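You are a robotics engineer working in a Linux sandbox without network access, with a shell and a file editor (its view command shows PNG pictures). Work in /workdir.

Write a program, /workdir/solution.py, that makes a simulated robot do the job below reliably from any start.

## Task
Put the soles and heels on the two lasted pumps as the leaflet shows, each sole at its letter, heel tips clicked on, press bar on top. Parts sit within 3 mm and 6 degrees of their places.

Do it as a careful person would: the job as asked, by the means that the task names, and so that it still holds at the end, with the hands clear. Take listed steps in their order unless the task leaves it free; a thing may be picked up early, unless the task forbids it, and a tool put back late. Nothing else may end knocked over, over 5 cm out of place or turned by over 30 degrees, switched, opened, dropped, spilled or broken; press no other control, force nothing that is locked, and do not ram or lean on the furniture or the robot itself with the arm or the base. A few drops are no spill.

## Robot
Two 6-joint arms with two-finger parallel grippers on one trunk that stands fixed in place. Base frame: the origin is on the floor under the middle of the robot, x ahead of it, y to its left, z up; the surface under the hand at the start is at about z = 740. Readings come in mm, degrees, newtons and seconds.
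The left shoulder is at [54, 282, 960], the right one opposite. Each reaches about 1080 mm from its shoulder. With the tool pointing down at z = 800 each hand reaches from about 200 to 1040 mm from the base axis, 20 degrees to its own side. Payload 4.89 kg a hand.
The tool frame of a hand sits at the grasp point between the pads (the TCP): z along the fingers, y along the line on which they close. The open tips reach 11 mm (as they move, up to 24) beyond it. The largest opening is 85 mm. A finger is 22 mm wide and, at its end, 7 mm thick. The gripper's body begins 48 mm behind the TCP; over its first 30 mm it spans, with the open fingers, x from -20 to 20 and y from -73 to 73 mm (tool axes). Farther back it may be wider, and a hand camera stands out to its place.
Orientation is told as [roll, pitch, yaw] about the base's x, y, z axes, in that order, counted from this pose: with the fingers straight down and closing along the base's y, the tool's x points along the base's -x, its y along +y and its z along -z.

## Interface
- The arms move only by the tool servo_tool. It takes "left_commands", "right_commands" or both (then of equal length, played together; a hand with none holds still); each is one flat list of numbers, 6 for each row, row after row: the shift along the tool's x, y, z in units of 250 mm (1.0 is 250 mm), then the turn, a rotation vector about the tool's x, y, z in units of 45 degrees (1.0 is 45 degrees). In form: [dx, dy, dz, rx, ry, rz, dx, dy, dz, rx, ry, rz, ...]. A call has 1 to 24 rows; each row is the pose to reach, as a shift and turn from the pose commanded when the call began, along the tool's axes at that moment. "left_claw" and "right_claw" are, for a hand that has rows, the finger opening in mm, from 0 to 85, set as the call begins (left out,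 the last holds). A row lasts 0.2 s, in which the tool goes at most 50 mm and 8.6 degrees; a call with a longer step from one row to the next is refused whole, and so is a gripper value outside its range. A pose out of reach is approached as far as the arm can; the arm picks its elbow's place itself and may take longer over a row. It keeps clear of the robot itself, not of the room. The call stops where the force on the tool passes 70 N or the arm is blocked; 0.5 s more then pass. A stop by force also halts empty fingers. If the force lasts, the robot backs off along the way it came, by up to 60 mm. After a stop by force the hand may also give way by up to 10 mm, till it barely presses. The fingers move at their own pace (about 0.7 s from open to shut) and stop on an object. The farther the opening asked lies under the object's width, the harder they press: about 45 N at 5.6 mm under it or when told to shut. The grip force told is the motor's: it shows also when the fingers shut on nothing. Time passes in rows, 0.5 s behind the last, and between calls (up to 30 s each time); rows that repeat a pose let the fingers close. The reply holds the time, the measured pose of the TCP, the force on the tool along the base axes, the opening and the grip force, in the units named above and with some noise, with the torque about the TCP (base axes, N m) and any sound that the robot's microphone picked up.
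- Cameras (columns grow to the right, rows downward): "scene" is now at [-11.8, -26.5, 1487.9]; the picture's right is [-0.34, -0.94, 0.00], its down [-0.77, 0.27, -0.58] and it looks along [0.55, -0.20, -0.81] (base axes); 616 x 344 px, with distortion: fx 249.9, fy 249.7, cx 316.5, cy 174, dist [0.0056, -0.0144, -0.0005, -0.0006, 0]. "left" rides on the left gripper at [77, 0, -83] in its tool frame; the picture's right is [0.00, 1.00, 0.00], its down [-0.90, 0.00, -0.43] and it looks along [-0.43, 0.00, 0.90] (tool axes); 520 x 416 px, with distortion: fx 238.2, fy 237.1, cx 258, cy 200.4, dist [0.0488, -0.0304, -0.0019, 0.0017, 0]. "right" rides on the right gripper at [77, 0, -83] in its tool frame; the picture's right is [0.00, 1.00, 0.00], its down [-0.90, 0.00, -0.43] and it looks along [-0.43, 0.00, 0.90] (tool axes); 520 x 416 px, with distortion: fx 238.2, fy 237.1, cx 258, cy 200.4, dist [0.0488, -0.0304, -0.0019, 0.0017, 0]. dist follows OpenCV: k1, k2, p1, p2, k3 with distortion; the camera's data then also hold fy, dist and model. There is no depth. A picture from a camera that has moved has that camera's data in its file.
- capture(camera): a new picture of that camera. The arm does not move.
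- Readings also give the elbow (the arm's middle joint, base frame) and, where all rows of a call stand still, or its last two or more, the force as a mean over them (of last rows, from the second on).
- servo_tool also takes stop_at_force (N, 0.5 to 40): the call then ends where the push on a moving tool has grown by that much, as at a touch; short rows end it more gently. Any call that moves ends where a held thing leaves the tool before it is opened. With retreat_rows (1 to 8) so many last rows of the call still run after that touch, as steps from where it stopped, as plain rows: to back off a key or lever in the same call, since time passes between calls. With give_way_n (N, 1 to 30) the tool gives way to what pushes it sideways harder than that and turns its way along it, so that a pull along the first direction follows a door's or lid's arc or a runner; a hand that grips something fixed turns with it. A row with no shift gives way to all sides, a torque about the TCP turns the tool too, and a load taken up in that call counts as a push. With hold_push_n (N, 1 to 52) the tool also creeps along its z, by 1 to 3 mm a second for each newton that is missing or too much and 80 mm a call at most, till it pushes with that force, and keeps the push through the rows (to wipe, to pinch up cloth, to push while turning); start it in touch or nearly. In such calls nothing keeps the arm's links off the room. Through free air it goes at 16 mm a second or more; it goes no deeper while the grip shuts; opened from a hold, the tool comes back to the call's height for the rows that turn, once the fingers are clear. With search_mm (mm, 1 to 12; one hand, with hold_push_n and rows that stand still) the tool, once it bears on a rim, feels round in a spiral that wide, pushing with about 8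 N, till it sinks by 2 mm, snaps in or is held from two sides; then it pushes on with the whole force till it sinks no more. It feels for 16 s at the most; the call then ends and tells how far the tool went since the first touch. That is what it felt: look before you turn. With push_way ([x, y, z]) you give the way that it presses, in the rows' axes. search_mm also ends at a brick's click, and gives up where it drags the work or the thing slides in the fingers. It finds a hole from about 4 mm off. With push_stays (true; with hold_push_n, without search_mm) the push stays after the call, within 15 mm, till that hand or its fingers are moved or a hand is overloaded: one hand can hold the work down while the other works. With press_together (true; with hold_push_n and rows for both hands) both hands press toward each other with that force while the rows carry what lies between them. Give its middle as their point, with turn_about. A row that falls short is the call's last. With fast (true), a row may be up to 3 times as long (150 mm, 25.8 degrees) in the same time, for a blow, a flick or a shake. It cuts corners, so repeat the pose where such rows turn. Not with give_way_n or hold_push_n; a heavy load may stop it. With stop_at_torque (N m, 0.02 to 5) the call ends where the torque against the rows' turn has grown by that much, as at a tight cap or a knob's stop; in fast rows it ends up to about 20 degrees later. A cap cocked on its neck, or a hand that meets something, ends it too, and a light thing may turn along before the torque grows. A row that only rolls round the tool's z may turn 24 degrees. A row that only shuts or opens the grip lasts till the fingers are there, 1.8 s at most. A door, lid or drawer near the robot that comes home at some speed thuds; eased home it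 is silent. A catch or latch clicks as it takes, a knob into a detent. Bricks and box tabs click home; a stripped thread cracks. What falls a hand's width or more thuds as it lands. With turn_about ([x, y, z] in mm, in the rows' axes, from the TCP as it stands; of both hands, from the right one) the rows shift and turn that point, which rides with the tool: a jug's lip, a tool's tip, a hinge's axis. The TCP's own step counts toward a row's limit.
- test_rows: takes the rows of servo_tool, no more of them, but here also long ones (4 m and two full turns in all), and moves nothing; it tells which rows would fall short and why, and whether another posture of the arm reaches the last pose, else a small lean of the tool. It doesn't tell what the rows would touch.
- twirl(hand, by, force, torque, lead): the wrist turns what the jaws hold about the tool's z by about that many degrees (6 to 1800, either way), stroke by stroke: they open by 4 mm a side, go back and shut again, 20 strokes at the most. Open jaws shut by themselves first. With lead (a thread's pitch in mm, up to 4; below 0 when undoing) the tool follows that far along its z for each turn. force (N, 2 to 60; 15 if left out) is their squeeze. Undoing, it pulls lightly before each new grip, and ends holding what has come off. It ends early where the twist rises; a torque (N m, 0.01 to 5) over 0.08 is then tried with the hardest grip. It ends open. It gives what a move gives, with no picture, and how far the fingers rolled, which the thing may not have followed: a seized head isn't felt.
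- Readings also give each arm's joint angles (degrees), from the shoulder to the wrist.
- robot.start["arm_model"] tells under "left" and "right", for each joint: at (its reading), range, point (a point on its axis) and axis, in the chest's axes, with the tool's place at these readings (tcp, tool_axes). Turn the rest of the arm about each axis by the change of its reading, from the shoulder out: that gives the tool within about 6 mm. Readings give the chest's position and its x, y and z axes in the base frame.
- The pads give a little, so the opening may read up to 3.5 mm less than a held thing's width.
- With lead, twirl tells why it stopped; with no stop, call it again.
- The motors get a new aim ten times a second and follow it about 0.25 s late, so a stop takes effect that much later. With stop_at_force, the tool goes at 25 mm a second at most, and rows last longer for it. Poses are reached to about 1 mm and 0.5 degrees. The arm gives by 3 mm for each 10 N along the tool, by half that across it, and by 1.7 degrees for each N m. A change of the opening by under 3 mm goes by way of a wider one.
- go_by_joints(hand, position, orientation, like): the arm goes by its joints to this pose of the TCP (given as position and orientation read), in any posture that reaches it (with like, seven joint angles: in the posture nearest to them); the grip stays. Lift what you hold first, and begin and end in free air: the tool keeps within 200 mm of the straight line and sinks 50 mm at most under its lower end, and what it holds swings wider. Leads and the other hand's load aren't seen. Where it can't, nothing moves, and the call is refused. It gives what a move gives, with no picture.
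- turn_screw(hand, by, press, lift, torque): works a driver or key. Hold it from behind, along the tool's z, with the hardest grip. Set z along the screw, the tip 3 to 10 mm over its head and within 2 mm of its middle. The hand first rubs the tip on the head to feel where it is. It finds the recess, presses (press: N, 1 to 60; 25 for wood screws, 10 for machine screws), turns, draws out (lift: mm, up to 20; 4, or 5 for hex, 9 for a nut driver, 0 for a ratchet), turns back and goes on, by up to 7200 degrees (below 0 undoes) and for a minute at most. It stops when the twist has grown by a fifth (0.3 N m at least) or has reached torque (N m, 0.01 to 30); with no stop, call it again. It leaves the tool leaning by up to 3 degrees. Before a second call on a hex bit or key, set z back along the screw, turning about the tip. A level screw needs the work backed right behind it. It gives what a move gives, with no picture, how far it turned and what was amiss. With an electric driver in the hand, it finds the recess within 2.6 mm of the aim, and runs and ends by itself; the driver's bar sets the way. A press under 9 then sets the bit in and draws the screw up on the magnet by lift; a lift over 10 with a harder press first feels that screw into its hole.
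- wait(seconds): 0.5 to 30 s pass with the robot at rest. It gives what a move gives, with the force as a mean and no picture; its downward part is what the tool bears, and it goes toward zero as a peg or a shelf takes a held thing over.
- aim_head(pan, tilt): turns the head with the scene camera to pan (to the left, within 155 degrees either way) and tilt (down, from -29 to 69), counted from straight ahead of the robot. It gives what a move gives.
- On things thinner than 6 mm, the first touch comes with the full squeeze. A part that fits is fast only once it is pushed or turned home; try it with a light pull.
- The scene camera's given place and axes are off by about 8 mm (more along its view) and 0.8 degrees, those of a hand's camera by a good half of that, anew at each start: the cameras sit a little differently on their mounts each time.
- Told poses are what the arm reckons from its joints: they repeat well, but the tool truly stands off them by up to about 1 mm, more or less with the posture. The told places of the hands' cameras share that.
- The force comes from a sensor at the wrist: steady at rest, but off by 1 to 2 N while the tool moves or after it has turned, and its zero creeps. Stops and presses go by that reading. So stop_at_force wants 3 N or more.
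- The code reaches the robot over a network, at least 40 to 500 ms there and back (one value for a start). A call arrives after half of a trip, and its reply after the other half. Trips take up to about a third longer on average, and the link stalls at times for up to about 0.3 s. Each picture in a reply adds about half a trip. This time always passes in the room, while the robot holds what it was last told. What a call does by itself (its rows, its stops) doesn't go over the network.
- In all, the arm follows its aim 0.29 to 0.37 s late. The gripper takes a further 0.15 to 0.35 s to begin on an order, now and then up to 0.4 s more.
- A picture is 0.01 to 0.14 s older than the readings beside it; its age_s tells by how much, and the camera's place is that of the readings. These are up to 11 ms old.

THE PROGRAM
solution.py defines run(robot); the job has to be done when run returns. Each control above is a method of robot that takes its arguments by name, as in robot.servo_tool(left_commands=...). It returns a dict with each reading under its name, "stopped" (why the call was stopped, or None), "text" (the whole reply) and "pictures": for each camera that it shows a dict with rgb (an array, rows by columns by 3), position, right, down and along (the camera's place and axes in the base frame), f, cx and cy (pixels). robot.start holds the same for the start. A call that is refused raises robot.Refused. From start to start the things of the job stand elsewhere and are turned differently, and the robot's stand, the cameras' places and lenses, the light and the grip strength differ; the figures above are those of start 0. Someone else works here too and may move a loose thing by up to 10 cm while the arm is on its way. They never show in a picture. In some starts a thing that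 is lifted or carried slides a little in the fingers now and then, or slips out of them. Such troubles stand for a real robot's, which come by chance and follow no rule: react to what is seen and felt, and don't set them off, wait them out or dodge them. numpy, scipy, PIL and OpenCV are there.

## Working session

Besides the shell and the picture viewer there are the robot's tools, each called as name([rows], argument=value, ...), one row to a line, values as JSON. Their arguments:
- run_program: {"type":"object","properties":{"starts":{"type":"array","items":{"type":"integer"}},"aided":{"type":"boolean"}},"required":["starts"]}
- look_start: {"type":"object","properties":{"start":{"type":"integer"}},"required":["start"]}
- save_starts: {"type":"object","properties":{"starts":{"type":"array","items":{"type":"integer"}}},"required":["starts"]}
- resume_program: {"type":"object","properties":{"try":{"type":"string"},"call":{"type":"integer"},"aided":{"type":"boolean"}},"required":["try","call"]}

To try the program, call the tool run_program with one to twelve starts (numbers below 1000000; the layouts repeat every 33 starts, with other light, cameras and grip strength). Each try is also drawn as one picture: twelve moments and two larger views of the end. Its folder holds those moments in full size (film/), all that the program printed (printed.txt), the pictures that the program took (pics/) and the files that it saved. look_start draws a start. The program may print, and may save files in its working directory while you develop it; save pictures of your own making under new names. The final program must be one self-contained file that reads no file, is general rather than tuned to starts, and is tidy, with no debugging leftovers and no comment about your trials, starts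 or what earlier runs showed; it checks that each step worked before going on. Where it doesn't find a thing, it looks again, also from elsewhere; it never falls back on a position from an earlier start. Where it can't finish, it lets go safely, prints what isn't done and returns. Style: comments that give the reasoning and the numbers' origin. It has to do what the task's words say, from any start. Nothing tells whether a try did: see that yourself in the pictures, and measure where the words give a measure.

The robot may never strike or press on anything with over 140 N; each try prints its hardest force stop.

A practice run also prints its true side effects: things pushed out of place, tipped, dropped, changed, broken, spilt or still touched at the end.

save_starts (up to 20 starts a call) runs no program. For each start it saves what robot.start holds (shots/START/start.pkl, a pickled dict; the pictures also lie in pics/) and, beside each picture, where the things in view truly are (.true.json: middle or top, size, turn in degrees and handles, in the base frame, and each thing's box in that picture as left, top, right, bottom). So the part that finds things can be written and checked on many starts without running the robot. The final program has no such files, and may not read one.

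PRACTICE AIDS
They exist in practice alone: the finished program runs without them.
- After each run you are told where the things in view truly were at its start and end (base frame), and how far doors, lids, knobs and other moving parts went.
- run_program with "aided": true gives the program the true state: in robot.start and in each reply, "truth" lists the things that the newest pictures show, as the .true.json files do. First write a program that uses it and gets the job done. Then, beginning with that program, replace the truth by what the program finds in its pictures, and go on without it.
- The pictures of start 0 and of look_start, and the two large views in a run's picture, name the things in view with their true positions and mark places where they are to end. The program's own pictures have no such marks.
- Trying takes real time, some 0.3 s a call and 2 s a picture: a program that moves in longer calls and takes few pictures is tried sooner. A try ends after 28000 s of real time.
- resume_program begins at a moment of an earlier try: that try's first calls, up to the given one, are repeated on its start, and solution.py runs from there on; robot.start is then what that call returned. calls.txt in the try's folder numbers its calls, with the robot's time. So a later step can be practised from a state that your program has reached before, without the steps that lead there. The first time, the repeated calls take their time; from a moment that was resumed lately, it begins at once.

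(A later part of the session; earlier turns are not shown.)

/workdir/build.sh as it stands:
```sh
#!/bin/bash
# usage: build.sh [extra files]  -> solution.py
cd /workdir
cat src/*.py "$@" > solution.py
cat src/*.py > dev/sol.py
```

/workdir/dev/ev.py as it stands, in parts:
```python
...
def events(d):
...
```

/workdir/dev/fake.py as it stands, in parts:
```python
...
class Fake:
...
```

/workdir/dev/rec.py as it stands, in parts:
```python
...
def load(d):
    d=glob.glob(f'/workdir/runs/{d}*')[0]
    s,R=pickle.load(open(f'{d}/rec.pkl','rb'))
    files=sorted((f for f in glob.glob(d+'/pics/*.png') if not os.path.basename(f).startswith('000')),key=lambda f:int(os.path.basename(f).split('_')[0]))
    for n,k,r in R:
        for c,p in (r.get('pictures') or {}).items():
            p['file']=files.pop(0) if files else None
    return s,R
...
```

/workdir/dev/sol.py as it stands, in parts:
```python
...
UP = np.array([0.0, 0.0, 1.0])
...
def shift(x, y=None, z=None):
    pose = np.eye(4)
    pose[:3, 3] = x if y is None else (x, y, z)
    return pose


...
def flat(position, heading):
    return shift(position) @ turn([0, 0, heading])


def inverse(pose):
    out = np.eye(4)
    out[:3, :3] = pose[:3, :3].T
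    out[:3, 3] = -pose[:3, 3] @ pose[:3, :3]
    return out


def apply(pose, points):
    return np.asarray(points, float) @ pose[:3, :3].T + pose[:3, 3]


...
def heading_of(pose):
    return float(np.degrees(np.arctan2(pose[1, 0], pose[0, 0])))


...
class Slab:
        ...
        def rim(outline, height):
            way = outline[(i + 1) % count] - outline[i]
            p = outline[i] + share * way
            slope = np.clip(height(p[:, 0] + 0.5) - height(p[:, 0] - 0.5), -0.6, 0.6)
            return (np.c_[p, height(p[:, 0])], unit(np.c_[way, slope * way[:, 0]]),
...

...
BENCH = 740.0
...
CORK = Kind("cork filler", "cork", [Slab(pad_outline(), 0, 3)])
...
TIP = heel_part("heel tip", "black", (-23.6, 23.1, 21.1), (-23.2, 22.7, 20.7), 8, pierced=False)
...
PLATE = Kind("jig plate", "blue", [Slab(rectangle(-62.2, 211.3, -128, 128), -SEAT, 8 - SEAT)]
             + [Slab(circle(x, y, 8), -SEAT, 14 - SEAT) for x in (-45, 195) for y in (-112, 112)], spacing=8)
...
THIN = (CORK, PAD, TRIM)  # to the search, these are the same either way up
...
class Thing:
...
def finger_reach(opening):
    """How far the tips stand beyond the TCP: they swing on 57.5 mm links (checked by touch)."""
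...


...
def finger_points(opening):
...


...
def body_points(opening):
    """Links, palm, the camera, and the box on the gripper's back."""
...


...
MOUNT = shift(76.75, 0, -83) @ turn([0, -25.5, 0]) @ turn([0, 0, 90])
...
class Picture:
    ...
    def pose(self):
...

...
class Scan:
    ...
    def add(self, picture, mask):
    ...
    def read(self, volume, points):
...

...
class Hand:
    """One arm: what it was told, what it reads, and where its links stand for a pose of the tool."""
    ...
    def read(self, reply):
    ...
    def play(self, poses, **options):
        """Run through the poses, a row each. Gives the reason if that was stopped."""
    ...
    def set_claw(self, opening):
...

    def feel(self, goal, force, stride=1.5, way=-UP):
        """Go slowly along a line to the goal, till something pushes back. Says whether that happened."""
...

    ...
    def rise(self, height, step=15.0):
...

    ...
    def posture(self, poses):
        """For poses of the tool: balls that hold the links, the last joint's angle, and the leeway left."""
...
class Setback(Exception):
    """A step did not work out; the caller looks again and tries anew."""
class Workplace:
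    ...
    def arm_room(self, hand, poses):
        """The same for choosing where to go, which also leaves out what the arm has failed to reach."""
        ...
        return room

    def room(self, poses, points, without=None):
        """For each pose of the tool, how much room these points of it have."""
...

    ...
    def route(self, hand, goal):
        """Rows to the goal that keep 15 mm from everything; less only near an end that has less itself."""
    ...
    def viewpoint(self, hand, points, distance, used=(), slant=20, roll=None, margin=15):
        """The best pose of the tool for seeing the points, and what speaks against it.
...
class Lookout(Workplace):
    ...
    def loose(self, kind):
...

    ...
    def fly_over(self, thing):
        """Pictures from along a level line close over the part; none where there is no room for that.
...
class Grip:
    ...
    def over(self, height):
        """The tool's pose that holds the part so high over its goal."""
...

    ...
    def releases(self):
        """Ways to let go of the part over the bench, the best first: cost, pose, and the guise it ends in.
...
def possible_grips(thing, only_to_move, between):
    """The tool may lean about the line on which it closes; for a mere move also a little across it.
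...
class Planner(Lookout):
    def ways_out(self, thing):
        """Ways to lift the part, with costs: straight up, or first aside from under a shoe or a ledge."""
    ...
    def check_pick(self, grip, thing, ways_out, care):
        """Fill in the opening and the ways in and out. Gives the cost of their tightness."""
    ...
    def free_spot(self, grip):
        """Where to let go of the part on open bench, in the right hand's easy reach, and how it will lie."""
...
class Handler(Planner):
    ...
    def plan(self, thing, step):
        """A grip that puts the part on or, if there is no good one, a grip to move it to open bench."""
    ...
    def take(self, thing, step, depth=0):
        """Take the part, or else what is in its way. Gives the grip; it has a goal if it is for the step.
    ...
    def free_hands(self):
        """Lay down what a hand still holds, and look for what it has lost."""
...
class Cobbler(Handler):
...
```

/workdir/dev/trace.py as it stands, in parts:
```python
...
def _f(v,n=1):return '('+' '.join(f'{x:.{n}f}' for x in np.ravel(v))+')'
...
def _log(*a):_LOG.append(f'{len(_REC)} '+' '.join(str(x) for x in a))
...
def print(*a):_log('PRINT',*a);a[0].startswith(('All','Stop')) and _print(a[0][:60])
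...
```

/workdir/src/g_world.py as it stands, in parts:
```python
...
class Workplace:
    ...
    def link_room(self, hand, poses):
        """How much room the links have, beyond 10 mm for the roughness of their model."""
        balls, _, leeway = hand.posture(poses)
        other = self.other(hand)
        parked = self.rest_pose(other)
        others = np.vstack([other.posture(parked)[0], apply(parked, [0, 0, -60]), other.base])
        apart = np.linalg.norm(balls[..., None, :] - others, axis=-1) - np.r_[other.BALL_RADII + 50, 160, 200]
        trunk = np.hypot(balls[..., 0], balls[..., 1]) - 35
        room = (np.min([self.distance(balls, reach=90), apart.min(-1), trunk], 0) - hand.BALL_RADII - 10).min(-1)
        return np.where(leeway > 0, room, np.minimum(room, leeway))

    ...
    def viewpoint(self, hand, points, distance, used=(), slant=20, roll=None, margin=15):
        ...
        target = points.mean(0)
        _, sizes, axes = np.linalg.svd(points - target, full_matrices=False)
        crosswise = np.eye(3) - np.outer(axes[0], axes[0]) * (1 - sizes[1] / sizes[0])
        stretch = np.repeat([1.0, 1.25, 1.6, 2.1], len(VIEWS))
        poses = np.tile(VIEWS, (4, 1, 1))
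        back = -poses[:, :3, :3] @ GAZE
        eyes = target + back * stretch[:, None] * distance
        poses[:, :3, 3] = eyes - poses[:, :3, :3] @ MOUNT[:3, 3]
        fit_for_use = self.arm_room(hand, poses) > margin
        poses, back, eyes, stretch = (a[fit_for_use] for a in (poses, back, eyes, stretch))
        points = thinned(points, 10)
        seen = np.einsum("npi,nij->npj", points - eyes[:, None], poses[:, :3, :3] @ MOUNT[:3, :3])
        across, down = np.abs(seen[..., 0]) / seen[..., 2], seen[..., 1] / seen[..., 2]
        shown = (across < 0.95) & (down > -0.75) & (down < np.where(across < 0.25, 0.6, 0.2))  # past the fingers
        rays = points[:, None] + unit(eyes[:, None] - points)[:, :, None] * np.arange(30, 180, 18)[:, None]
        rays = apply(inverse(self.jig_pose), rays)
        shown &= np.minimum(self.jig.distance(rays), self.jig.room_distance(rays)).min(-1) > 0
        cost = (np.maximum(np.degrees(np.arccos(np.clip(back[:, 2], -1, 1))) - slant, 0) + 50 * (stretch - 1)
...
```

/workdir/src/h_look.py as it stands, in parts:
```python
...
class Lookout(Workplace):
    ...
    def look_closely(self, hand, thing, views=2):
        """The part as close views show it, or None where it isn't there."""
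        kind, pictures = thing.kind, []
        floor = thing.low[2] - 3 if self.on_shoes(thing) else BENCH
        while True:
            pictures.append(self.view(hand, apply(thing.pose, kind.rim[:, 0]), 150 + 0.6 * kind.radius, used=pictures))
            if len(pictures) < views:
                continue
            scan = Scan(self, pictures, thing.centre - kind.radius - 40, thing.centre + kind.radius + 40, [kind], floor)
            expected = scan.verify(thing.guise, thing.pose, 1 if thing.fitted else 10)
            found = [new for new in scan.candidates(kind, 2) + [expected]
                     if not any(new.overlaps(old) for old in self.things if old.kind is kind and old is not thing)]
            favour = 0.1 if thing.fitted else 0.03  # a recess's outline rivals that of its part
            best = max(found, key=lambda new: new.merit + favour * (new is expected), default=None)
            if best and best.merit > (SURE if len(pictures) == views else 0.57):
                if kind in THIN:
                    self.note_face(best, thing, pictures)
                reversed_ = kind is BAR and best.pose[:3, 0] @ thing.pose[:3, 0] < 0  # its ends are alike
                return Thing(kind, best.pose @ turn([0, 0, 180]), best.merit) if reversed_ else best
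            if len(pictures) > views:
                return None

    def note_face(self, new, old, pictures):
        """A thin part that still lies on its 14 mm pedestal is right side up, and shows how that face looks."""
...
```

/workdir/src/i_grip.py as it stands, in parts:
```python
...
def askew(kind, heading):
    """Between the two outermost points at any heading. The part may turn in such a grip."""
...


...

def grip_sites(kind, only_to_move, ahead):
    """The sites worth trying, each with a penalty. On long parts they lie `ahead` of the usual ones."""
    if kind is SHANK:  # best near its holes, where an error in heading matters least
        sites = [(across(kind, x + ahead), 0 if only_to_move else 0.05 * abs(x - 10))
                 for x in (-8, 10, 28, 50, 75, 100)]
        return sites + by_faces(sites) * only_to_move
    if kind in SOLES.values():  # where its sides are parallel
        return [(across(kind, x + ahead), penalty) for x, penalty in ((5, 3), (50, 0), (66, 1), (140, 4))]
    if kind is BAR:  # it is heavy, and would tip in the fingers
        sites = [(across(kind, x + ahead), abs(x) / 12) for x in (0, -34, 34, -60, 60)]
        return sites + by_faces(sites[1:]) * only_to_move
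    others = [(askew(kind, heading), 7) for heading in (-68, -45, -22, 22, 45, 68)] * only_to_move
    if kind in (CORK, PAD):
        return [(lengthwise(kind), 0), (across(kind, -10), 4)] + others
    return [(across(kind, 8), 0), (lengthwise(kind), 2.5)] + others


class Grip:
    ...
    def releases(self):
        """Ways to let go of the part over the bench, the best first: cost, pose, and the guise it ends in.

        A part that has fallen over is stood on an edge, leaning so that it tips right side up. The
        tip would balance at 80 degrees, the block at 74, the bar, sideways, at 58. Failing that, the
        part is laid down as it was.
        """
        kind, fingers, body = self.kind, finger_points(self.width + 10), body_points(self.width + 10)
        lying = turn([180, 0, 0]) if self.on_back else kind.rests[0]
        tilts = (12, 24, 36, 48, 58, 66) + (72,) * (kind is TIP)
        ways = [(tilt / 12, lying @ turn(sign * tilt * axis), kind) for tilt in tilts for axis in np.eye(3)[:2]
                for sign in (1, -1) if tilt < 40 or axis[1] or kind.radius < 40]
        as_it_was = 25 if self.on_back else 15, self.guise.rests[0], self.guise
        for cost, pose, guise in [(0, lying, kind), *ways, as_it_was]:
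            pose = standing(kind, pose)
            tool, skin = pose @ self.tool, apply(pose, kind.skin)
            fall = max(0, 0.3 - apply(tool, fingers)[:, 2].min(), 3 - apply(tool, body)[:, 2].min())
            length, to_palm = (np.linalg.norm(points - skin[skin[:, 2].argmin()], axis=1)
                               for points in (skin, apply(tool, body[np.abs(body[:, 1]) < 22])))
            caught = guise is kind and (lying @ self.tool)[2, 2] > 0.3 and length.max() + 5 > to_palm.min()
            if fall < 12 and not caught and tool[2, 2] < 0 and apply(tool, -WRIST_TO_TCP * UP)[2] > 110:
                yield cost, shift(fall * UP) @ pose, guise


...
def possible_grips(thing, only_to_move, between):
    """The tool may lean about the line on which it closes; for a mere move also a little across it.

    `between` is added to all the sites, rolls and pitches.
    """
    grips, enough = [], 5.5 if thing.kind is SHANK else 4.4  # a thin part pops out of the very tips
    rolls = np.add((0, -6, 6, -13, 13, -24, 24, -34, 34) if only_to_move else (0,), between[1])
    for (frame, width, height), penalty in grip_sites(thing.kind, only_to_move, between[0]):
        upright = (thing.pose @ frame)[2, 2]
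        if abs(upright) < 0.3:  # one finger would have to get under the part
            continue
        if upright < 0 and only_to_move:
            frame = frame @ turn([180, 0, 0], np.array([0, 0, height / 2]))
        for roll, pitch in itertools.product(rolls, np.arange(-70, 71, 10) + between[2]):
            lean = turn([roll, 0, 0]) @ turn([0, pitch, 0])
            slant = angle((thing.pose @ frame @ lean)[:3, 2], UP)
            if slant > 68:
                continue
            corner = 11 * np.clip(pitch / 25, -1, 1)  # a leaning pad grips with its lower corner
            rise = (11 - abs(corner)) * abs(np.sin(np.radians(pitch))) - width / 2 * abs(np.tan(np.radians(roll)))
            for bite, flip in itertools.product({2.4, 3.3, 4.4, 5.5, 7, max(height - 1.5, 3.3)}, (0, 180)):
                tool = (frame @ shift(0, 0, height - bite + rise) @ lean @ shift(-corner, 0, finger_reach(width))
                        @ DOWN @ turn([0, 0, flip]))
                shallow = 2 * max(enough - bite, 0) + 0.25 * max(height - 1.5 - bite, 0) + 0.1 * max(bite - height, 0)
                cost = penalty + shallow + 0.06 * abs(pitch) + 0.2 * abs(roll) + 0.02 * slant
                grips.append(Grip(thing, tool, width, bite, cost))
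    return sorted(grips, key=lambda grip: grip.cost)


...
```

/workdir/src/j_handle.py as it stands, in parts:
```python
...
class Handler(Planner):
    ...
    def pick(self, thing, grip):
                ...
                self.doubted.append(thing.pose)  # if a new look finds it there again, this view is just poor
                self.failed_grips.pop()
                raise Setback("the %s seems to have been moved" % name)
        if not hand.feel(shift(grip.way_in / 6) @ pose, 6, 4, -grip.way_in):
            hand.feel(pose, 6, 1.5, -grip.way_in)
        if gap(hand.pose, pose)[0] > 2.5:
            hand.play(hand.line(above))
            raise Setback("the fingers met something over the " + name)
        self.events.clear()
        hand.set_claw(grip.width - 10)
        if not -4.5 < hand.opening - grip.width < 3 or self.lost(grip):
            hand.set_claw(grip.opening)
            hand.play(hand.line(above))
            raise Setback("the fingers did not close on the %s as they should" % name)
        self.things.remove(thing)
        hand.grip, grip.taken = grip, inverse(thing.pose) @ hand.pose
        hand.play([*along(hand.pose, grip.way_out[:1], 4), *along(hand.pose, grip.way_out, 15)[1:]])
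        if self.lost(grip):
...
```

```bash
cd /workdir; awk '$1>=517 && $1<=547' runs/031_start328/log.txt | cut -c1-260 | head -20; echo; awk '$1>=300 && $1<=313' runs/031_start330/log.txt | cut -c1-230; echo; awk '$1>=401 && $1<=409' runs/031_start331/log.txt | cut -c1-230; echo;  awk '$1>=322 && $1<=440' runs/031_start326/log.txt | grep -v " play.*claw 62" | cut -c1-220; python - <<'EOF'
import sys;sys.path.insert(0,'dev')
import rec
s,R=rec.load('031_start330')
for i in range(308,313):print(R[i][0],R[i][2].get('stopped'),R[i][2].get('right_wrist_force'))
EOF
```

```text
517 PRINT cork filler on pump R: the fingers did not close on the cork filler as they should
522  close r cork filler 0.97(382 -111 740)h-102 t1 true(0.3 -0.0 0.5)y-0 t0
522  pick r c9.2 tip(0.0 8.3 4.4) z(0.00 0.34 -0.94) x(-0.0 0.9 0.3) w46/62 drop 3.0 out(0 0 8)
523    play r 1 claw 62  off(0.1 0.0 -0.2) F(0.7 -0.3 1.0) w 62.1 
526    play r 10  stop_at_f=6  off(0.4 0.6 -0.2) F(0.5 -0.1 0.8) w 62.1 
527    play r 5  stop_at_f=6  off(-0.4 -0.6 -0.2) F(0.1 0.1 -0.1) w 62.1 
528    play r 1 claw 36  off(-0.1 0.0 0.3) F(-0.5 0.4 0.4) w 46.1 
531    play r 41  STOP stopped in row 13 (right hand): the held thing left the tool off(-62.5 46.1 8.5) F(0.2 4.0 -2.3) w 33.6 part(-55.1 46.6 42.5)(-4.6 -15.6 37.5) heard=thud
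531 PRINT cork filler on pump R: the right hand did not get there: stopped in row 13 (right hand): the held thing left the tool; the commanded pose is now the measured one
532    play r 1 claw 36  off(0.4 -0.5 -2.0) F(-0.1 4.0 -2.7) w 36.5 
546 around cork filler 0.96(637 -324 751)h25 t2
546 PRINT cork filler on pump R: the right hand can't get a view
546 PRINT cork filler on pump R: the right hand can't get a view
546 PRINT cork filler on pump R: the right hand can't get a view
546 PRINT cork filler on pump R: the right hand can't get a view
546 PRINT cork filler on pump R: the right hand can't get a view
546 PRINT cork filler on pump R: the right hand can't get a view
546 PRINT cork filler on pump R: the right hand can't get a view
546 PRINT cork filler on pump R: the right hand can't get a view
546 PRINT Stopped: no success with the cork filler on pump R. Not done: cork filler on pump R, left outsole on pump L, right outsole on pump R, grip pad on pump L, grip pad on pump R, heel block on pump L, heel block on pump R, heel trim on pump L, heel trim o

307  FACE cork filler now 0.97 ref 0.97 direct 0.10 right H113 true(0.1 -0.3 -0.5)y-180 t180
307  VERDICT True cork filler 0.95(361 0 741)h-0 t1
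307  pick r c18.3 tip(-4.5 -0.2 10.1) z(0.87 0.00 -0.50) x(0.5 0.0 0.9) w40/56 drop None out(0 0 8)
308    play r 1 claw 56  off(0.1 -0.1 0.1) F(-0.5 1.0 -0.3) w 56.3 
311    play r 10  stop_at_f=6  off(0.1 0.6 30.0) F(-0.7 -0.8 0.6) w 56.3 
312    play r 26  stop_at_f=6 STOP it fell short off(0.1 0.6 37.6) F(0.3 0.0 -0.5) w 56.3 
313 PRINT cork filler on pump L: the fingers met something over the cork filler

401  FACE cork filler now 0.98 ref 0.92 direct 0.09 right H113 true(-0.8 0.5 -0.3)y-180 t180
401  VERDICT True cork filler 0.96(362 139 742)h0 t0
401  pick r c16.5 tip(-4.5 -0.2 9.2) z(0.87 0.00 -0.50) x(0.5 0.0 0.9) w40/56 drop None out(0 0 8)
402    play r 1 claw 56  off(0.0 -0.1 0.0) F(-2.6 3.5 -3.3) w 56.2 
406    play r 10  stop_at_f=6  off(-0.2 -0.2 18.1) F(-0.2 0.0 0.3) w 56.2 
407    play r 18  stop_at_f=6  off(-0.2 -0.2 25.6) F(0.0 -0.1 0.2) w 56.2 
408 PRINT cork filler on pump L: the fingers met something over the cork filler

322    play r 4  hold_push=5  off(0.0 0.0 -0.1) F(-1.2 -0.2 3.8) w 0.0 
323    play touch -0.49
325    play r 7  stop_at_f=6  off(0.8 0.5 0.3) F(-0.1 -0.4 0.4) w 0.0 
326    play r 7  stop_at_f=5  off(-0.6 -0.2 1.0) F(-0.2 -0.2 3.2) w 0.0 
327    play r 4  hold_push=5  off(0.1 0.0 0.0) F(-1.0 -0.4 6.2) w 0.0 
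328    play touch -1.00
328  gauge -0.51 true(0.9 0.5 -0.6)y-0 t0
328 STEP cork filler on pump R 132
333   ref cork filler now 0.93 ref 0.95 direct 0.98 right H167 true(0.1 -0.9 -1.0)y0 t0
333  close r cork filler 0.85(721 -443 756)h-0 t1 true(0.1 -0.9 -1.0)y0 t0
333  pick r c5.8 tip(0.0 0.0 -0.3) z(0.00 0.00 -1.00) x(-0.0 -1.0 0.0) w46/62 drop 3.0 out(0 0 8)
336    play r 10  stop_at_f=6  off(0.1 -0.5 -0.6) F(-0.1 0.0 0.5) w 61.9 
337    play r 5  stop_at_f=6  off(0.2 0.4 0.4) F(0.0 -0.1 -0.5) w 61.9 
338    play r 1 claw 36  off(0.0 -0.1 0.1) F(-0.1 -0.1 -0.3) w 45.9 
340    play r 9  STOP stopped in row 9 (right hand): the held thing left the tool; off(-2.2 0.9 1.8) F(-0.3 0.1 -0.4) w 36.0 part(-2.3 0.8 34.8)(-0.2 0.4 -0.3)
340 PRINT cork filler on pump R: the right hand did not get there: stopped in row 9 (right hand): the held thing left the tool; the commanded pose is now the measured one
341    play r 1 claw 36  off(-0.1 -0.1 -0.1) F(0.1 0.1 -0.4) w 36.0 
355 around cork filler 0.85(744 -232 871)h6 t4
359  close r cork filler 0.94(744 -232 871)h5 t5 true(0.8 -0.3 -0.5)y-0 t5
373  FACE cork filler now 0.99 ref 0.95 direct 0.98 right H132 true(0.6 -0.4 -0.1)y-0 t5
373  VERDICT False cork filler 0.94(744 -232 871)h5 t5
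373  pick r c12.5 tip(-14.3 -0.2 2.5) z(-0.17 0.00 -0.98) x(-1.0 0.0 0.2) w40/56 drop 3.0 out(0 0 8)
374    play r 1 claw 56  off(0.0 0.0 0.1) F(-0.6 3.8 2.6) w 56.4 
377    play r 10  stop_at_f=6  off(-0.1 0.4 0.2) F(-0.7 0.0 0.7) w 56.4 
378    play r 6  stop_at_f=6  off(0.0 0.2 -0.2) F(0.2 -0.6 0.3) w 56.4 
379    play r 1 claw 30  off(0.4 0.5 2.6) F(-0.4 2.0 5.9) w 30.3 
380    play r 1 claw 56  off(0.2 0.0 0.2) F(-0.1 -0.1 -0.1) w 56.4 
381 PRINT cork filler on pump R: the fingers did not close on the cork filler as they should
386  close r cork filler 0.91(744 -232 872)h5 t6 true(0.5 -0.5 -0.9)y-0 t5
386  pick r c4.8 tip(-5.7 -0.2 0.5) z(0.17 0.00 -0.98) x(-1.0 0.0 -0.2) w40/56 drop None out(0 0 8)
387    play r 1 claw 56  off(-0.1 -0.1 -0.1) F(-0.5 -1.4 -1.8) w 56.4 
390    play r 10  stop_at_f=6  off(0.5 0.3 -0.9) F(-0.3 -0.6 0.7) w 56.4 
391    play r 5  stop_at_f=6  off(-0.1 0.4 0.6) F(0.5 0.1 -0.1) w 56.4 
392    play r 1 claw 30  off(0.0 0.0 -0.1) F(0.5 -0.2 0.0) w 40.8 
393  LAY_DOWN
393  spot (380.0 -280.0 740.2)(0.0 0.0 140.0) tilt 0
394    play r 23  STOP stopped in row 10 (right hand): the held thing left the tool off(207.7 31.1 161.7) F(1.1 -2.3 -2.7) w 30.3 part(-146.6 -163.7 190.7)(6.8 5.4 -78.7) heard=thud
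394 PRINT cork filler on pump R: the right hand did not get there: stopped in row 10 (right hand): the held thing left the tool; the commanded pose is now the measured one
395    play r 1 claw 30  off(1.2 0.6 0.3) F(0.9 -2.4 -3.2) w 30.3 
409 around right outsole 0.75(574 -385 754)h-6 t13
437 survey jig plate 1.00(661 -170 744)h0 t0 | parts board 0.50(684 108 743)h-4 t0 | parts board 0.67(671 -439 743)h-0 t0 | heel lift 0.97(601 -606 746)h0 t0 | heel lift 0.95(422 77 746)h82 t1 | grip pad 0.95(360 -181 74
servo_tool None [-0.6, 1.9, -0.9]
capture None None
servo_tool None [-0.7, -0.8, 0.6]
servo_tool None [0.3, 0.0, -0.5]
servo_tool None [0.6, 0.1, -1.1]
```

```bash
cd /workdir; for s in 324 325 326 327 329; do grep -B7 "PRINT the fingers did not close on the heel trim" runs/031_start$s/log.txt | grep -E "close|pick|claw" | tail -5| head -4 | cut -c1-200; echo; done; for s in 324 325 326; do grep -B5 "PRINT the cork filler seems" runs/031_start$s/log.txt | grep -E "close|pick" | tail -2| cut -c1-200; done
```

```text
122  pick r c17.9 tip(-1.5 -3.7 8.0) z(-0.71 -0.29 -0.64) x(0.6 0.2 -0.8) w54/70 drop None out(0 0 8)
123    play r 1 claw 70  off(0.1 0.0 -0.1) F(-2.8 -1.0 -0.9) w 69.8 
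129    play r 1 claw 44  off(-0.2 0.1 0.9) F(-1.4 -0.2 4.1) w 48.2 
130    play r 1 claw 70  off(-0.1 0.0 0.3) F(-0.3 -0.4 -0.1) w 71.3 

124  pick r c17.7 tip(-1.5 -3.7 8.0) z(-0.71 -0.29 -0.64) x(0.6 0.2 -0.8) w54/70 drop None out(0 0 8)
125    play r 1 claw 70  off(-0.1 0.0 0.1) F(5.1 -7.2 -0.6) w 70.7 
131    play r 1 claw 44  off(-0.1 0.1 0.3) F(-0.4 0.5 0.4) w 46.4 
132    play r 1 claw 70  off(0.0 0.0 0.0) F(-0.3 0.4 0.4) w 70.7 

115  pick r c17.2 tip(-1.5 -3.7 8.0) z(-0.71 -0.29 -0.64) x(0.6 0.2 -0.8) w54/70 drop None out(0 0 8)
116    play r 1 claw 70  off(0.0 -0.1 0.0) F(-1.5 -10.1 -4.2) w 70.4 
122    play r 1 claw 44  off(0.0 0.1 1.4) F(-0.8 -0.1 3.5) w 46.9 
123    play r 1 claw 70  off(0.0 -0.1 0.0) F(0.1 -0.1 -0.5) w 70.4 

128  pick r c20.4 tip(3.4 -1.4 9.1) z(0.29 -0.71 -0.64) x(-0.2 0.6 -0.8) w57/73 drop None out(0 0 8)
129    play r 1 claw 73  off(0.0 0.1 -0.1) F(-2.2 -2.7 0.1) w 73.2 
135    play r 1 claw 47  off(0.0 0.1 1.3) F(0.0 -1.1 3.1) w 50.8 
136    play r 1 claw 73  off(0.2 0.2 -1.3) F(-0.1 -0.1 0.0) w 72.8 

127  pick r c17.1 tip(-1.5 -3.7 8.0) z(-0.71 -0.29 -0.64) x(0.6 0.2 -0.8) w54/70 drop None out(0 0 8)
128    play r 1 claw 70  off(0.0 -0.1 0.1) F(-0.8 1.2 -1.4) w 70.3 
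134    play r 1 claw 44  off(-0.2 0.1 1.1) F(-0.9 0.1 2.5) w 48.0 
135    play r 1 claw 70  off(-0.1 -0.2 -1.0) F(-0.2 -0.3 -0.4) w 71.3 

154  close r cork filler 0.92(693 -509 756)h0 t0 true(-0.3 -0.2 -0.8)y-0 t0
154  pick r c21.0 tip(-2.9 -1.1 6.9) z(0.77 0.07 -0.64) x(-0.6 0.1 -0.8) w40/56 drop None out(0 0 18)
157  close r cork filler 0.90(715 -452 756)h8 t2 true(0.2 0.1 -1.2)y-0 t0
157  pick r c21.7 tip(-2.9 -1.1 6.9) z(0.77 0.07 -0.64) x(-0.6 0.1 -0.8) w40/56 drop None out(0 0 8)
148  close r cork filler 0.82(721 -443 756)h-1 t1 true(-0.3 -0.6 -0.7)y1 t0
148  pick r c14.5 tip(-2.9 -0.2 7.0) z(0.77 0.00 -0.64) x(-0.6 0.0 -0.8) w40/56 drop None out(0 0 8)
```

```bash
cd /workdir; export OMP_NUM_THREADS=1; cat > /tmp/t.py <<'EOF'
import sys,time;sys.path.insert(0,'dev')
from fake import *
import rec
np.set_printoptions(suppress=True,linewidth=160)
for d,I in(('031_start330',((311,'right'),(342,'left'))),('031_start331',((406,'right'),(138,'right')))):
    s,R=rec.load(d);W=Cobbler(Fake(s));W.jig_pose=shift(587,-170,835)
    for i,n in I:
        h=W.hands[n=='left'];h.read(R[i][2]);b,r,l=h.posture(h.pose)
        print(d,i,n,h.pose[:3,3].round(),h.pose[:3,2].round(2),R[i][2][n+'_joint angles'],R[i][2][n+'_elbow'],round(float(l)));print(b[:5].round().tolist());print(R[i][2]['text'][:330])
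print(s['arm_model']['right']['range'])
EOF
timeout 300 python /tmp/t.py; grep -c "fell short" runs/02[0-6]*/log.txt | grep -v ":0"
```

```text
031_start330 311 right [337.   1. 799.] [ 0.86 -0.01 -0.5 ] [62.7, 46.8, 0.0, 130.5, 215.0, 140.6, -136.1] [195.9, -142.0, 1250.8] 26
[[202.0, -145.0, 1251.0], [203.0, -135.0, 1055.0], [204.0, -125.0, 860.0], [91.0, -67.0, 860.0], [128.0, 3.0, 921.0]]
t: 696.7
left_position: [379.8, 600.0, 1119.9]
left_orientation: [0.2, 0.1, -0.1]
left_wrist_force: [1.2, 2.3, -1.2]
left_ft_torque: [-0.34, 0.01, 0.12]
left_grip_width: 53.5
left_grasp_force: 0.0
left_joint angles: [-50.7, -20.7, 0.0, 110.1, 89.4, 90.2, -50.8]
left_elbow: [-30.0, 299.1, 1357.0]
right_position: [336.7, 1.1, 799.
031_start330 342 left [336.   0. 800.] [ 0.86 -0.01 -0.5 ] [62.4, 46.8, 0.0, 131.1, 216.7, 139.6, -136.0] [197.1, 141.9, 1251.1] 28
[[203.0, 146.0, 1251.0], [204.0, 138.0, 1056.0], [204.0, 130.0, 860.0], [91.0, 71.0, 860.0], [128.0, 2.0, 922.0]]
t: 745.4
left_position: [336.5, 0.0, 800.3]
left_orientation: [1.0, 59.7, -179.3]
left_wrist_force: [-0.1, 0.0, -0.2]
left_ft_torque: [-0.01, -0.03, -0.01]
left_grip_width: 56.3
left_grasp_force: 0.0
left_joint angles: [62.4, 46.8, 0.0, 131.1, 216.7, 139.6, -136.0]
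left_elbow: [197.1, 141.9, 1251.1]
left hand out of reach, appro
031_start331 406 right [338. 139. 787.] [ 0.86 -0.   -0.51] [69.2, 51.0, 0.0, 109.4, 191.2, 143.7, -126.7] [171.2, -108.9, 1228.1] 19
[[177.0, -111.0, 1228.0], [197.0, -49.0, 1043.0], [217.0, 14.0, 858.0], [99.0, 59.0, 858.0], [129.0, 139.0, 910.0]]
t: 904.9
left_position: [380.8, 600.5, 1120.6]
left_orientation: [-0.2, 0.2, -0.2]
left_wrist_force: [-1.6, -0.6, -1.0]
left_ft_torque: [0.13, -0.2, 0.01]
left_grip_width: 54.0
left_grasp_force: 0.0
left_joint angles: [-50.7, -20.4, 0.0, 109.7, 89.1, 90.0, -50.9]
left_elbow: [-28.0, 301.1, 1358.0]
right_position: [337.5, 138.9, 
031_start331 138 right [ 453. -380.  773.] [ 0.3  -0.84 -0.44] [18.0, 44.1, 0.0, 138.3, 185.9, 153.7, -94.2] [339.0, -321.8, 1265.2] 1
[[341.0, -329.0, 1265.0], [333.0, -328.0, 1069.0], [324.0, -327.0, 873.0], [285.0, -206.0, 873.0], [380.0, -175.0, 880.0]]
t: 405.3
left_position: [381.1, 602.9, 1118.6]
left_orientation: [-0.4, 0.2, 0.3]
left_wrist_force: [1.8, 1.9, -0.9]
left_ft_torque: [-0.25, 0.32, -0.08]
left_grip_width: 53.6
left_grasp_force: 0.0
left_joint angles: [-51.0, -20.1, 0.0, 109.7, 89.2, 89.9, -50.7]
left_elbow: [-25.9, 302.1, 1359.2]
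right_position: [452.9, -379.7, 
[[-170.0, 170.0], [-95.0, 112.0], [0.0, 0.0], [2.0, 164.0], [-66.0, 273.0], [-170.0, 170.0], [-175.0, 175.0]]
runs/020_start109/log.txt:12
runs/020_start112/log.txt:4
runs/020_start116/log.txt:12
runs/023_start173/log.txt:1
runs/025_start221/log.txt:1
```

```bash
cd /workdir; export OMP_NUM_THREADS=1; cat > /tmp/t.py <<'EOF'
import sys,time,glob;sys.path.insert(0,'dev')
from fake import *
import rec
np.set_printoptions(suppress=True,linewidth=160)
s,R=rec.load('031_start330');print(R[342][2]['text'][290:700])
out=[]
for f in sorted(glob.glob('runs/02[2356]*/rec.pkl')+glob.glob('runs/03*/rec.pkl')):
    d=f.split('/')[1];s,R=rec.load(d);H=[Hand(Fake(s),n,[]) for n in('right','left')];best=(999,)
    for i,(n,k,r) in enumerate(R):
        for h in H:
            if h.name+'_commands' in k:
                h.read(r);b=h.posture(h.pose)[0];q=np.hypot(b[:,0],b[:,1])-h.BALL_RADII;j=q.argmin()
                best=min(best,(round(q[j]),i,int(j),b[j].round().tolist(),'out of reach' in r['text']))
    if best[0]<100:print(d,best)
EOF
timeout 500 python /tmp/t.py
cat > /tmp/t2.py <<'EOF'
import sys,time;sys.path.insert(0,'dev')
from fake import *
import rec
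s,R=rec.load('019_start99')
W=Cobbler(Fake(s));W.jig_pose=shift(587,-170,835);W.things=[Thing(PLATE,W.jig_pose)]
t=Thing(CORK,flat([400,-100,740],70));t.on_back=True;W.things.append(t)
wo=W.ways_out(t)
for g in possible_grips(t,True,(0,0,0)):
    r=next(g.releases(),[99])[0]
    if g.bite<3 and g.width==46 and abs(g.tool[0,2])<.01 and g.tool[2,2]>-.7:
        p=(t.pose@g.tool)[None];o=[]
        for h in W.hands:g.hand=h;o+=[W.arm_room(h,p)[0],W.check_pick(g,t,wo,1)]
        print('%.1f'%g.cost,r,g.bite,g.width,g.tool[:3,2].round(2),np.round(o+[W.room(p,body_points(g.width),t)[0],W.room(p,finger_points(g.width+6),t)[0]],1))
EOF
timeout 300 python /tmp/t2.py
```

```text
9, 1251.1]
left hand out of reach, approached as far as the arm can: row 3 (row 3: the arm would meet the robot's body; short by 4.0 mm and 0.0 degrees)
right_position: [382.1, -389.2, 1120.2]
right_orientation: [0.1, 0.0, 0.2]
right_wrist_force: [-0.9, 0.3, 0.8]
right_ft_torque: [0.12, -0.15, -0.06]
right_grip_width: 85.0
right_grasp_force: 0.0
right_joint angles: [-19.1, -27.6, 0.0, 113.9, 86.3, 89.9, -19
022_start143 (55, 398, 3, [84.0, 79.0, 978.0], False)
022_start146 (58, 71, 3, [102.0, -58.0, 1033.0], False)
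022_start149 (63, 397, 3, [118.0, 31.0, 1022.0], False)
022_start155 (82, 198, 3, [139.0, 27.0, 1187.0], False)
023_start177 (32, 492, 3, [88.0, 27.0, 973.0], False)
025_start209 (72, 428, 3, [99.0, 87.0, 1127.0], True)
025_start221 (62, 179, 4, [83.0, 89.0, 1000.0], False)
030_start303 (85, 146, 3, [139.0, -41.0, 999.0], False)
031_start324 (79, 770, 3, [135.0, -34.0, 1025.0], False)
031_start326 (81, 498, 3, [139.0, 28.0, 1187.0], False)
031_start328 (76, 76, 3, [121.0, 62.0, 1075.0], False)
031_start329 (63, 1052, 3, [118.0, 33.0, 1018.0], False)
031_start330 (53, 308, 3, [91.0, -68.0, 866.0], False)
031_start331 (54, 407, 3, [98.0, 58.0, 875.0], False)
8.0 5.5 2.4 46.0 [ 0.    0.77 -0.64] [-5.5  inf -5.5  inf -0.9  1.3]
8.0 25 2.4 46.0 [ 0.    0.77 -0.64] [-5.5  inf -5.5  inf 19.2  1.3]
8.0 25 2.4 46.0 [-0.   -0.77 -0.64] [48.8  0.  38.7  0.  19.2  1.3]
8.0 5.5 2.4 46.0 [-0.   -0.77 -0.64] [48.8  inf 38.7  inf -0.9  1.3]
8.8 4.833333333333333 2.4 46.0 [ 0.    0.87 -0.5 ] [-26.1   inf -26.1   inf -24.9   1.1]
8.8 25 2.4 46.0 [ 0.    0.87 -0.5 ] [-26.1   inf -26.1   inf  12.2   1.1]
8.8 25 2.4 46.0 [-0.   -0.87 -0.5 ] [27.   0.  -9.   inf 12.7  1.1]
8.8 4.833333333333333 2.4 46.0 [-0.   -0.87 -0.5 ] [ 27.    inf  -9.    inf -24.9   1.1]
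```

```bash
cd /workdir; cat > /tmp/e4.py <<'EOF'
def sub(f,a,b):
    f='/workdir/src/'+f;s=open(f).read();assert s.count(a)==1,(f,s.count(a),a);open(f,'w').write(s.replace(a,b))
sub('g_world.py','''balls[..., 1]) - 35
''','''balls[..., 1]) - np.where(balls[..., 2] < 940, 70, 35)  # wider at the waist
''')
sub('g_world.py','''        fit_for_use = self.arm_room(hand, poses) > margin
''','''        fingertips = np.array([[0, side * 50, finger_reach(85 * abs(side))] for side in (-1, 0, 1)])
        fit_for_use = np.minimum(self.arm_room(hand, poses), self.room(poses, fingertips)) > margin
''')
sub('i_grip.py','''(72,) * (kind is TIP)
''','''(72,) * (kind in (TIP, *THIN))
''')
sub('i_grip.py','''        tip would balance at 80 degrees, the block at 74, the bar, sideways, at 58. Failing that, the
        part is laid down as it was.''','''        thin parts would balance at 83 degrees or more, the tip at 80, the block at 74, the bar,
        sideways, at 58. Failing that, the part is laid down as it was.''')
sub('i_grip.py','''def grip_sites(kind, only_to_move, ahead):
    """The sites worth trying, each with a penalty. On long parts they lie `ahead` of the usual ones."""
''','''def grip_sites(thing, only_to_move, ahead):
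    """The sites worth trying, each with a penalty. On long parts they lie `ahead` of the usual ones."""
    kind = thing.kind
''')
sub('i_grip.py','''    others = [(askew(kind, heading), 7) for heading in (-68, -45, -22, 22, 45, 68)] * only_to_move
''','''    others = [(askew(kind, a), 22 if thing.on_back else 7) for a in (-68, -45, -22, 22, 45, 68)] * only_to_move
''')
sub('i_grip.py','''grip_sites(thing.kind, only''','''grip_sites(thing, only''')
sub('j_handle.py','''        self.events.clear()
''','''        if grip.bite < 4:  # the fingers would ride over so low an edge, unless they brush what it lies on
            hand.feel(shift((grip.bite - 4.6) * UP) @ pose, 5)
        self.events.clear()
''')
sub('h_look.py','''                if kind in THIN:
                    self.note_face(best, thing, pictures)
''','''                if kind in THIN:
                    lying = flat([*best.pose[:2, 3], BENCH], heading_of(best.pose))
                    if np.abs(apply(best.pose - lying, kind.skin)).max() < 2:  # that much is the pictures' error
                        best = Thing(kind, lying, best.merit)
                    self.note_face(best, thing, pictures)
''')
EOF
python /tmp/e4.py; grep -n "40" src/j_handle.py
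```

```text
26:            grip = self.best_grip(thing, limit=grip.cost - 7 if grip else 40) or grip
28:            grip = grip or self.best_grip(thing, None, 40, self.random.uniform(-1, 1, 3) * (10, 4, 5), care)
```

```bash
cd /workdir; cat > dev/flip4.py <<'EOF'

# ---- dev experiment: turn a cork over first; let parts fall on the way now and then ----
_survey=Cobbler.survey
def _sv(W):
    _survey(W);Cobbler.survey=_survey
    for k,side in _PRE:
        try:
            t=max(W.loose(k),key=lambda t:(t.centre[2]>750,side*t.centre[1]))
            _conf=Cobbler.confirm
            def _cf(W,h,t):
                n=_conf(W,h,t)
                if n.kind is k:n.on_back=True
                return n
            Cobbler.confirm=_cf
            try:W.take(t,None)
            finally:Cobbler.confirm=_conf
            W.free_hands()
        except (Setback,ValueError) as e:
            _log('PRINT',e)
            with contextlib.suppress(Setback):W.free_hands()
Cobbler.survey=_sv
_PRE=((CORK,1),);_P=.4
_put=Cobbler.put_on;_RNG=[];_DONE=set()
def _pu(W,g,s):
    if not _RNG:_RNG.append(np.random.default_rng(int(W.robot.start['pictures']['scene']['rgb'].sum())))
    r=_RNG[0]
    if s.name not in _DONE and r.random()<_P:
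        _DONE.add(s.name);h=g.hand;rows=W.route(h,g.over(s.clear));k=int(len(rows)*r.random()**1.5)
        if not(k and h.play(rows[:k])):
            _log(' DROPTEST',s.name,_f(apply(h.pose@inverse(g.tool),g.kind.centre),0))
            h.play(rows[k:k+3],**{h.name+'_claw':min(g.width+12,85)});h.play(rows[k+3:k+5]+[(rows[k+3:k+5] or [h.pose])[-1]]);h.rise(20);h.set_claw(g.width-10)
        raise Setback('dropped')
    _DONE.add(s.name);_put(W,g,s)
Cobbler.put_on=_pu
EOF
./build.sh dev/trace.py dev/flip4.py; export OMP_NUM_THREADS=1; awk 'length>120{print FILENAME": "FNR}' src/*.py; cat > /tmp/t.py <<'EOF'
import sys,time;sys.path.insert(0,'dev')
from fake import *
import rec
s,R=rec.load('019_start99')
W=Cobbler(Fake(s))
W.view_from=lambda h,p:(h.name,round(p[2,3]))
for J in(-170,-420):
  W.jig_pose=shift(587,J,835);W.things=[Thing(PLATE,W.jig_pose)]
  for k in THIN[:1]:
   for xy,a in(((400,-100),70),((420,-520),0),((440,-500),100),((380,240),200),((360,0),0),((360,0),180),((380,-110),-102)):
    t=Thing(k,flat([*xy,740],a));t.on_back=True;W.things.append(t);t0=time.time();g=W.plan(t,None);W.things.pop()
    g.hand.pose=shift(50*UP)@t.pose@g.tool;_,n=W.free_spot(g)
    print(k.name,xy,a,'%.1f'%g.cost,g.bite,g.width,g.hand.name,next(g.releases())[0],n.centre.round(),round(heading_of(n.pose)),W.fly_over(n)[:1],round(time.time()-t0,1))
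W.jig_pose=shift(587,-320,835);W.things=[Thing(PLATE,W.jig_pose)]
t=Thing(CORK,flat([637,-324,749],25));W.things.append(t);g=W.plan(t,None);print(g and (g.cost,g.width,g.hand.name))
t0=time.time();p,c=W.viewpoint(W.right,apply(t.pose,CORK.rim[:,0]),164);print(c,(p@MOUNT)[:3,3],time.time()-t0)
EOF
timeout 500 python /tmp/t.py; python dev/drops.py 022 023 025 026 031 | tail -40 | cut -c1-150
```

```text
cork filler (400, -100) 70 14.8 2.4 46.0 right 6.0 [ 380. -100.  742.] 0 [('right', 778)] 2.0
cork filler (420, -520) 0 14.8 2.4 46.0 right 6.0 [ 460. -420.  742.] 100 [('right', 778)] 1.2
cork filler (440, -500) 100 14.8 2.4 46.0 right 6.0 [ 460. -420.  742.] 0 [('right', 778)] 1.2
cork filler (380, 240) 200 14.8 2.4 46.0 right 6.0 [380. 220. 742.] 0 [('right', 778)] 1.8
cork filler (360, 0) 0 14.8 2.4 46.0 right 6.0 [360. -20. 742.] 0 [('right', 778)] 2.1
cork filler (360, 0) 180 14.8 2.4 46.0 right 6.0 [360.  20. 742.] 0 [('right', 778)] 2.1
cork filler (380, -110) -102 14.8 2.4 46.0 right 6.0 [ 360. -100.  742.] 0 [('right', 778)] 2.2
cork filler (400, -100) 70 14.8 2.4 46.0 right 6.0 [ 420. -100.  742.] 0 [('right', 778)] 2.6
cork filler (420, -520) 0 14.8 2.4 46.0 right 6.0 [ 440. -280.  742.] 0 [('right', 778)] 1.5
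cork filler (440, -500) 100 15.4 3.3 40.05 right 6.0 [ 440. -280.  742.] -100 [('right', 778)] 1.4
cork filler (380, 240) 200 14.8 2.4 46.0 right 6.0 [380. 220. 742.] 0 [('right', 778)] 1.8
cork filler (360, 0) 0 14.8 2.4 46.0 right 6.0 [360. -20. 742.] 0 [('right', 778)] 2.1
cork filler (360, 0) 180 14.8 2.4 46.0 right 6.0 [360.  20. 742.] 0 [('right', 778)] 2.2
cork filler (380, -110) -102 14.8 2.4 46.0 right 6.0 [ 360. -100.  742.] 0 [('right', 778)] 2.1
(np.float64(8.211271133422851), np.float64(49.91555487935051), 'right')
30.48551391760099 [ 712.51227104 -280.15755261  998.57534369] 0.09299468994140625
press bar 55 {'ok': 52, 'unseen': 1, 'drop': 2} slides [-5.6, -4.3, -3.3]
left outsole 63 {'ok': 59, 'noclose': 2, 'drop': 2} slides [-3.5]
right outsole 67 {'ok': 55, 'drop': 6, 'unseen': 1, 'noclose': 3, 'other': 2} slides [-3.7]
022_start142 322 right outsole r bite 0.0 z -0.95 w 45 2.0 +7 dz 0.0
022_start142 528 heel block r bite 10.7 z -0.94 w 51 0.0 +8 dz 0.0
022_start142 613 heel trim r bite 2.5 z -0.98 w 50 0.0 +7 dz 0.0
022_start143 326 grip pad r bite 4.4 z -1.0 w 46 2.0 +7 dz 0.0
022_start143 473 heel trim r bite 4.4 z -1.0 w 45 0.0 +8 dz 0.0
022_start149 306 grip pad r bite 4.4 z -1.0 w 46 3.0 +8 dz 0.0
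022_start149 327 grip pad r bite 3.5 z -1.0 w 40 2.0 +7 dz 0.0
022_start155 301 left outsole r bite -1.5 z -0.99 w 45 0.0 +8 dz 0.0
023_start172 655 press bar r bite 8.5 z -1.0 w 24 0.0 +7 dz 0.0
023_start173 384 heel block r bite 14.5 z -1.0 w 51 0.0 +7 dz 0.0
023_start181 211 left outsole r bite -36.7 z -0.91 w 73 None +8 dz 0.0
023_start185 374 right outsole r bite -6.5 z -0.91 w 43 2.0 +7 dz 0.0
023_start185 619 heel lift r bite 10.5 z -1.0 w 45 0.0 +7 dz 0.0
023_start186 113 steel shank r bite 1.0 z 0.41 w 2 None +7 dz 0.0
023_start186 513 heel trim r bite 0.6 z -0.94 w 50 1.0 +7 dz 0.0
023_start186 533 heel trim r bite 2.5 z -0.98 w 50 1.0 +9 dz 0.0
025_start204 175 cork filler r bite 3.3 z -1.0 w 46 3.0 +8 dz 0.0
025_start204 333 grip pad r bite 4.4 z -1.0 w 46 2.0 +8 dz 0.0
025_start207 312 right outsole r bite 0.0 z -0.95 w 45 2.0 +7 dz 0.0
025_start221 504 right outsole r bite -0.5 z -0.99 w 45 None +8 dz 0.0
025_start221 794 heel lift r bite 8.6 z -0.98 w 45 0.0 +8 dz 0.0
026_start208 522 heel lift l bite 10.5 z -1.0 w 45 0.0 +9 dz 0.0
026_start222 284 cork filler r bite 3.3 z -1.0 w 46 3.0 +8 dz 0.0
026_start222 682 heel trim r bite 2.5 z -0.98 w 45 2.0 +7 dz 0.0
026_start225 237 right outsole r bite 0.0 z -0.95 w 45 2.0 +7 dz 0.0
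026_start225 359 heel block r bite 14.5 z -1.0 w 51 0.0 +8 dz 0.0
026_start225 438 heel trim r bite 4.4 z -1.0 w 45 1.0 +8 dz 0.0
026_start225 639 press bar r bite 8.5 z -1.0 w 24 0.0 +8 dz 0.0
026_start228 542 heel lift l bite 10.5 z -1.0 w 45 0.0 +7 dz 0.0
031_start324 385 cork filler r bite 2.4 z -1.0 w 46 3.0 +9 dz 0.0
031_start324 529 right outsole r bite 0.0 z -0.95 w 45 2.0 +7 dz 0.0
031_start324 750 heel block r bite 14.5 z -1.0 w 51 0.0 +7 dz 0.0
031_start326 333 cork filler r bite 3.3 z -1.0 w 46 3.0 +7 dz 0.0
031_start326 386 cork filler r bite 2.5 z -0.98 w 40 None +8 dz 0.0
031_start328 63 cork filler l bite -4.0 z -0.64 w 50 None +8 dz 0.0
031_start328 108 heel trim r bite -4.0 z -0.64 w 46 None +8 dz 0.0
031_start328 522 cork filler r bite -1.4 z -0.94 w 46 3.0 +9 dz 0.0
```

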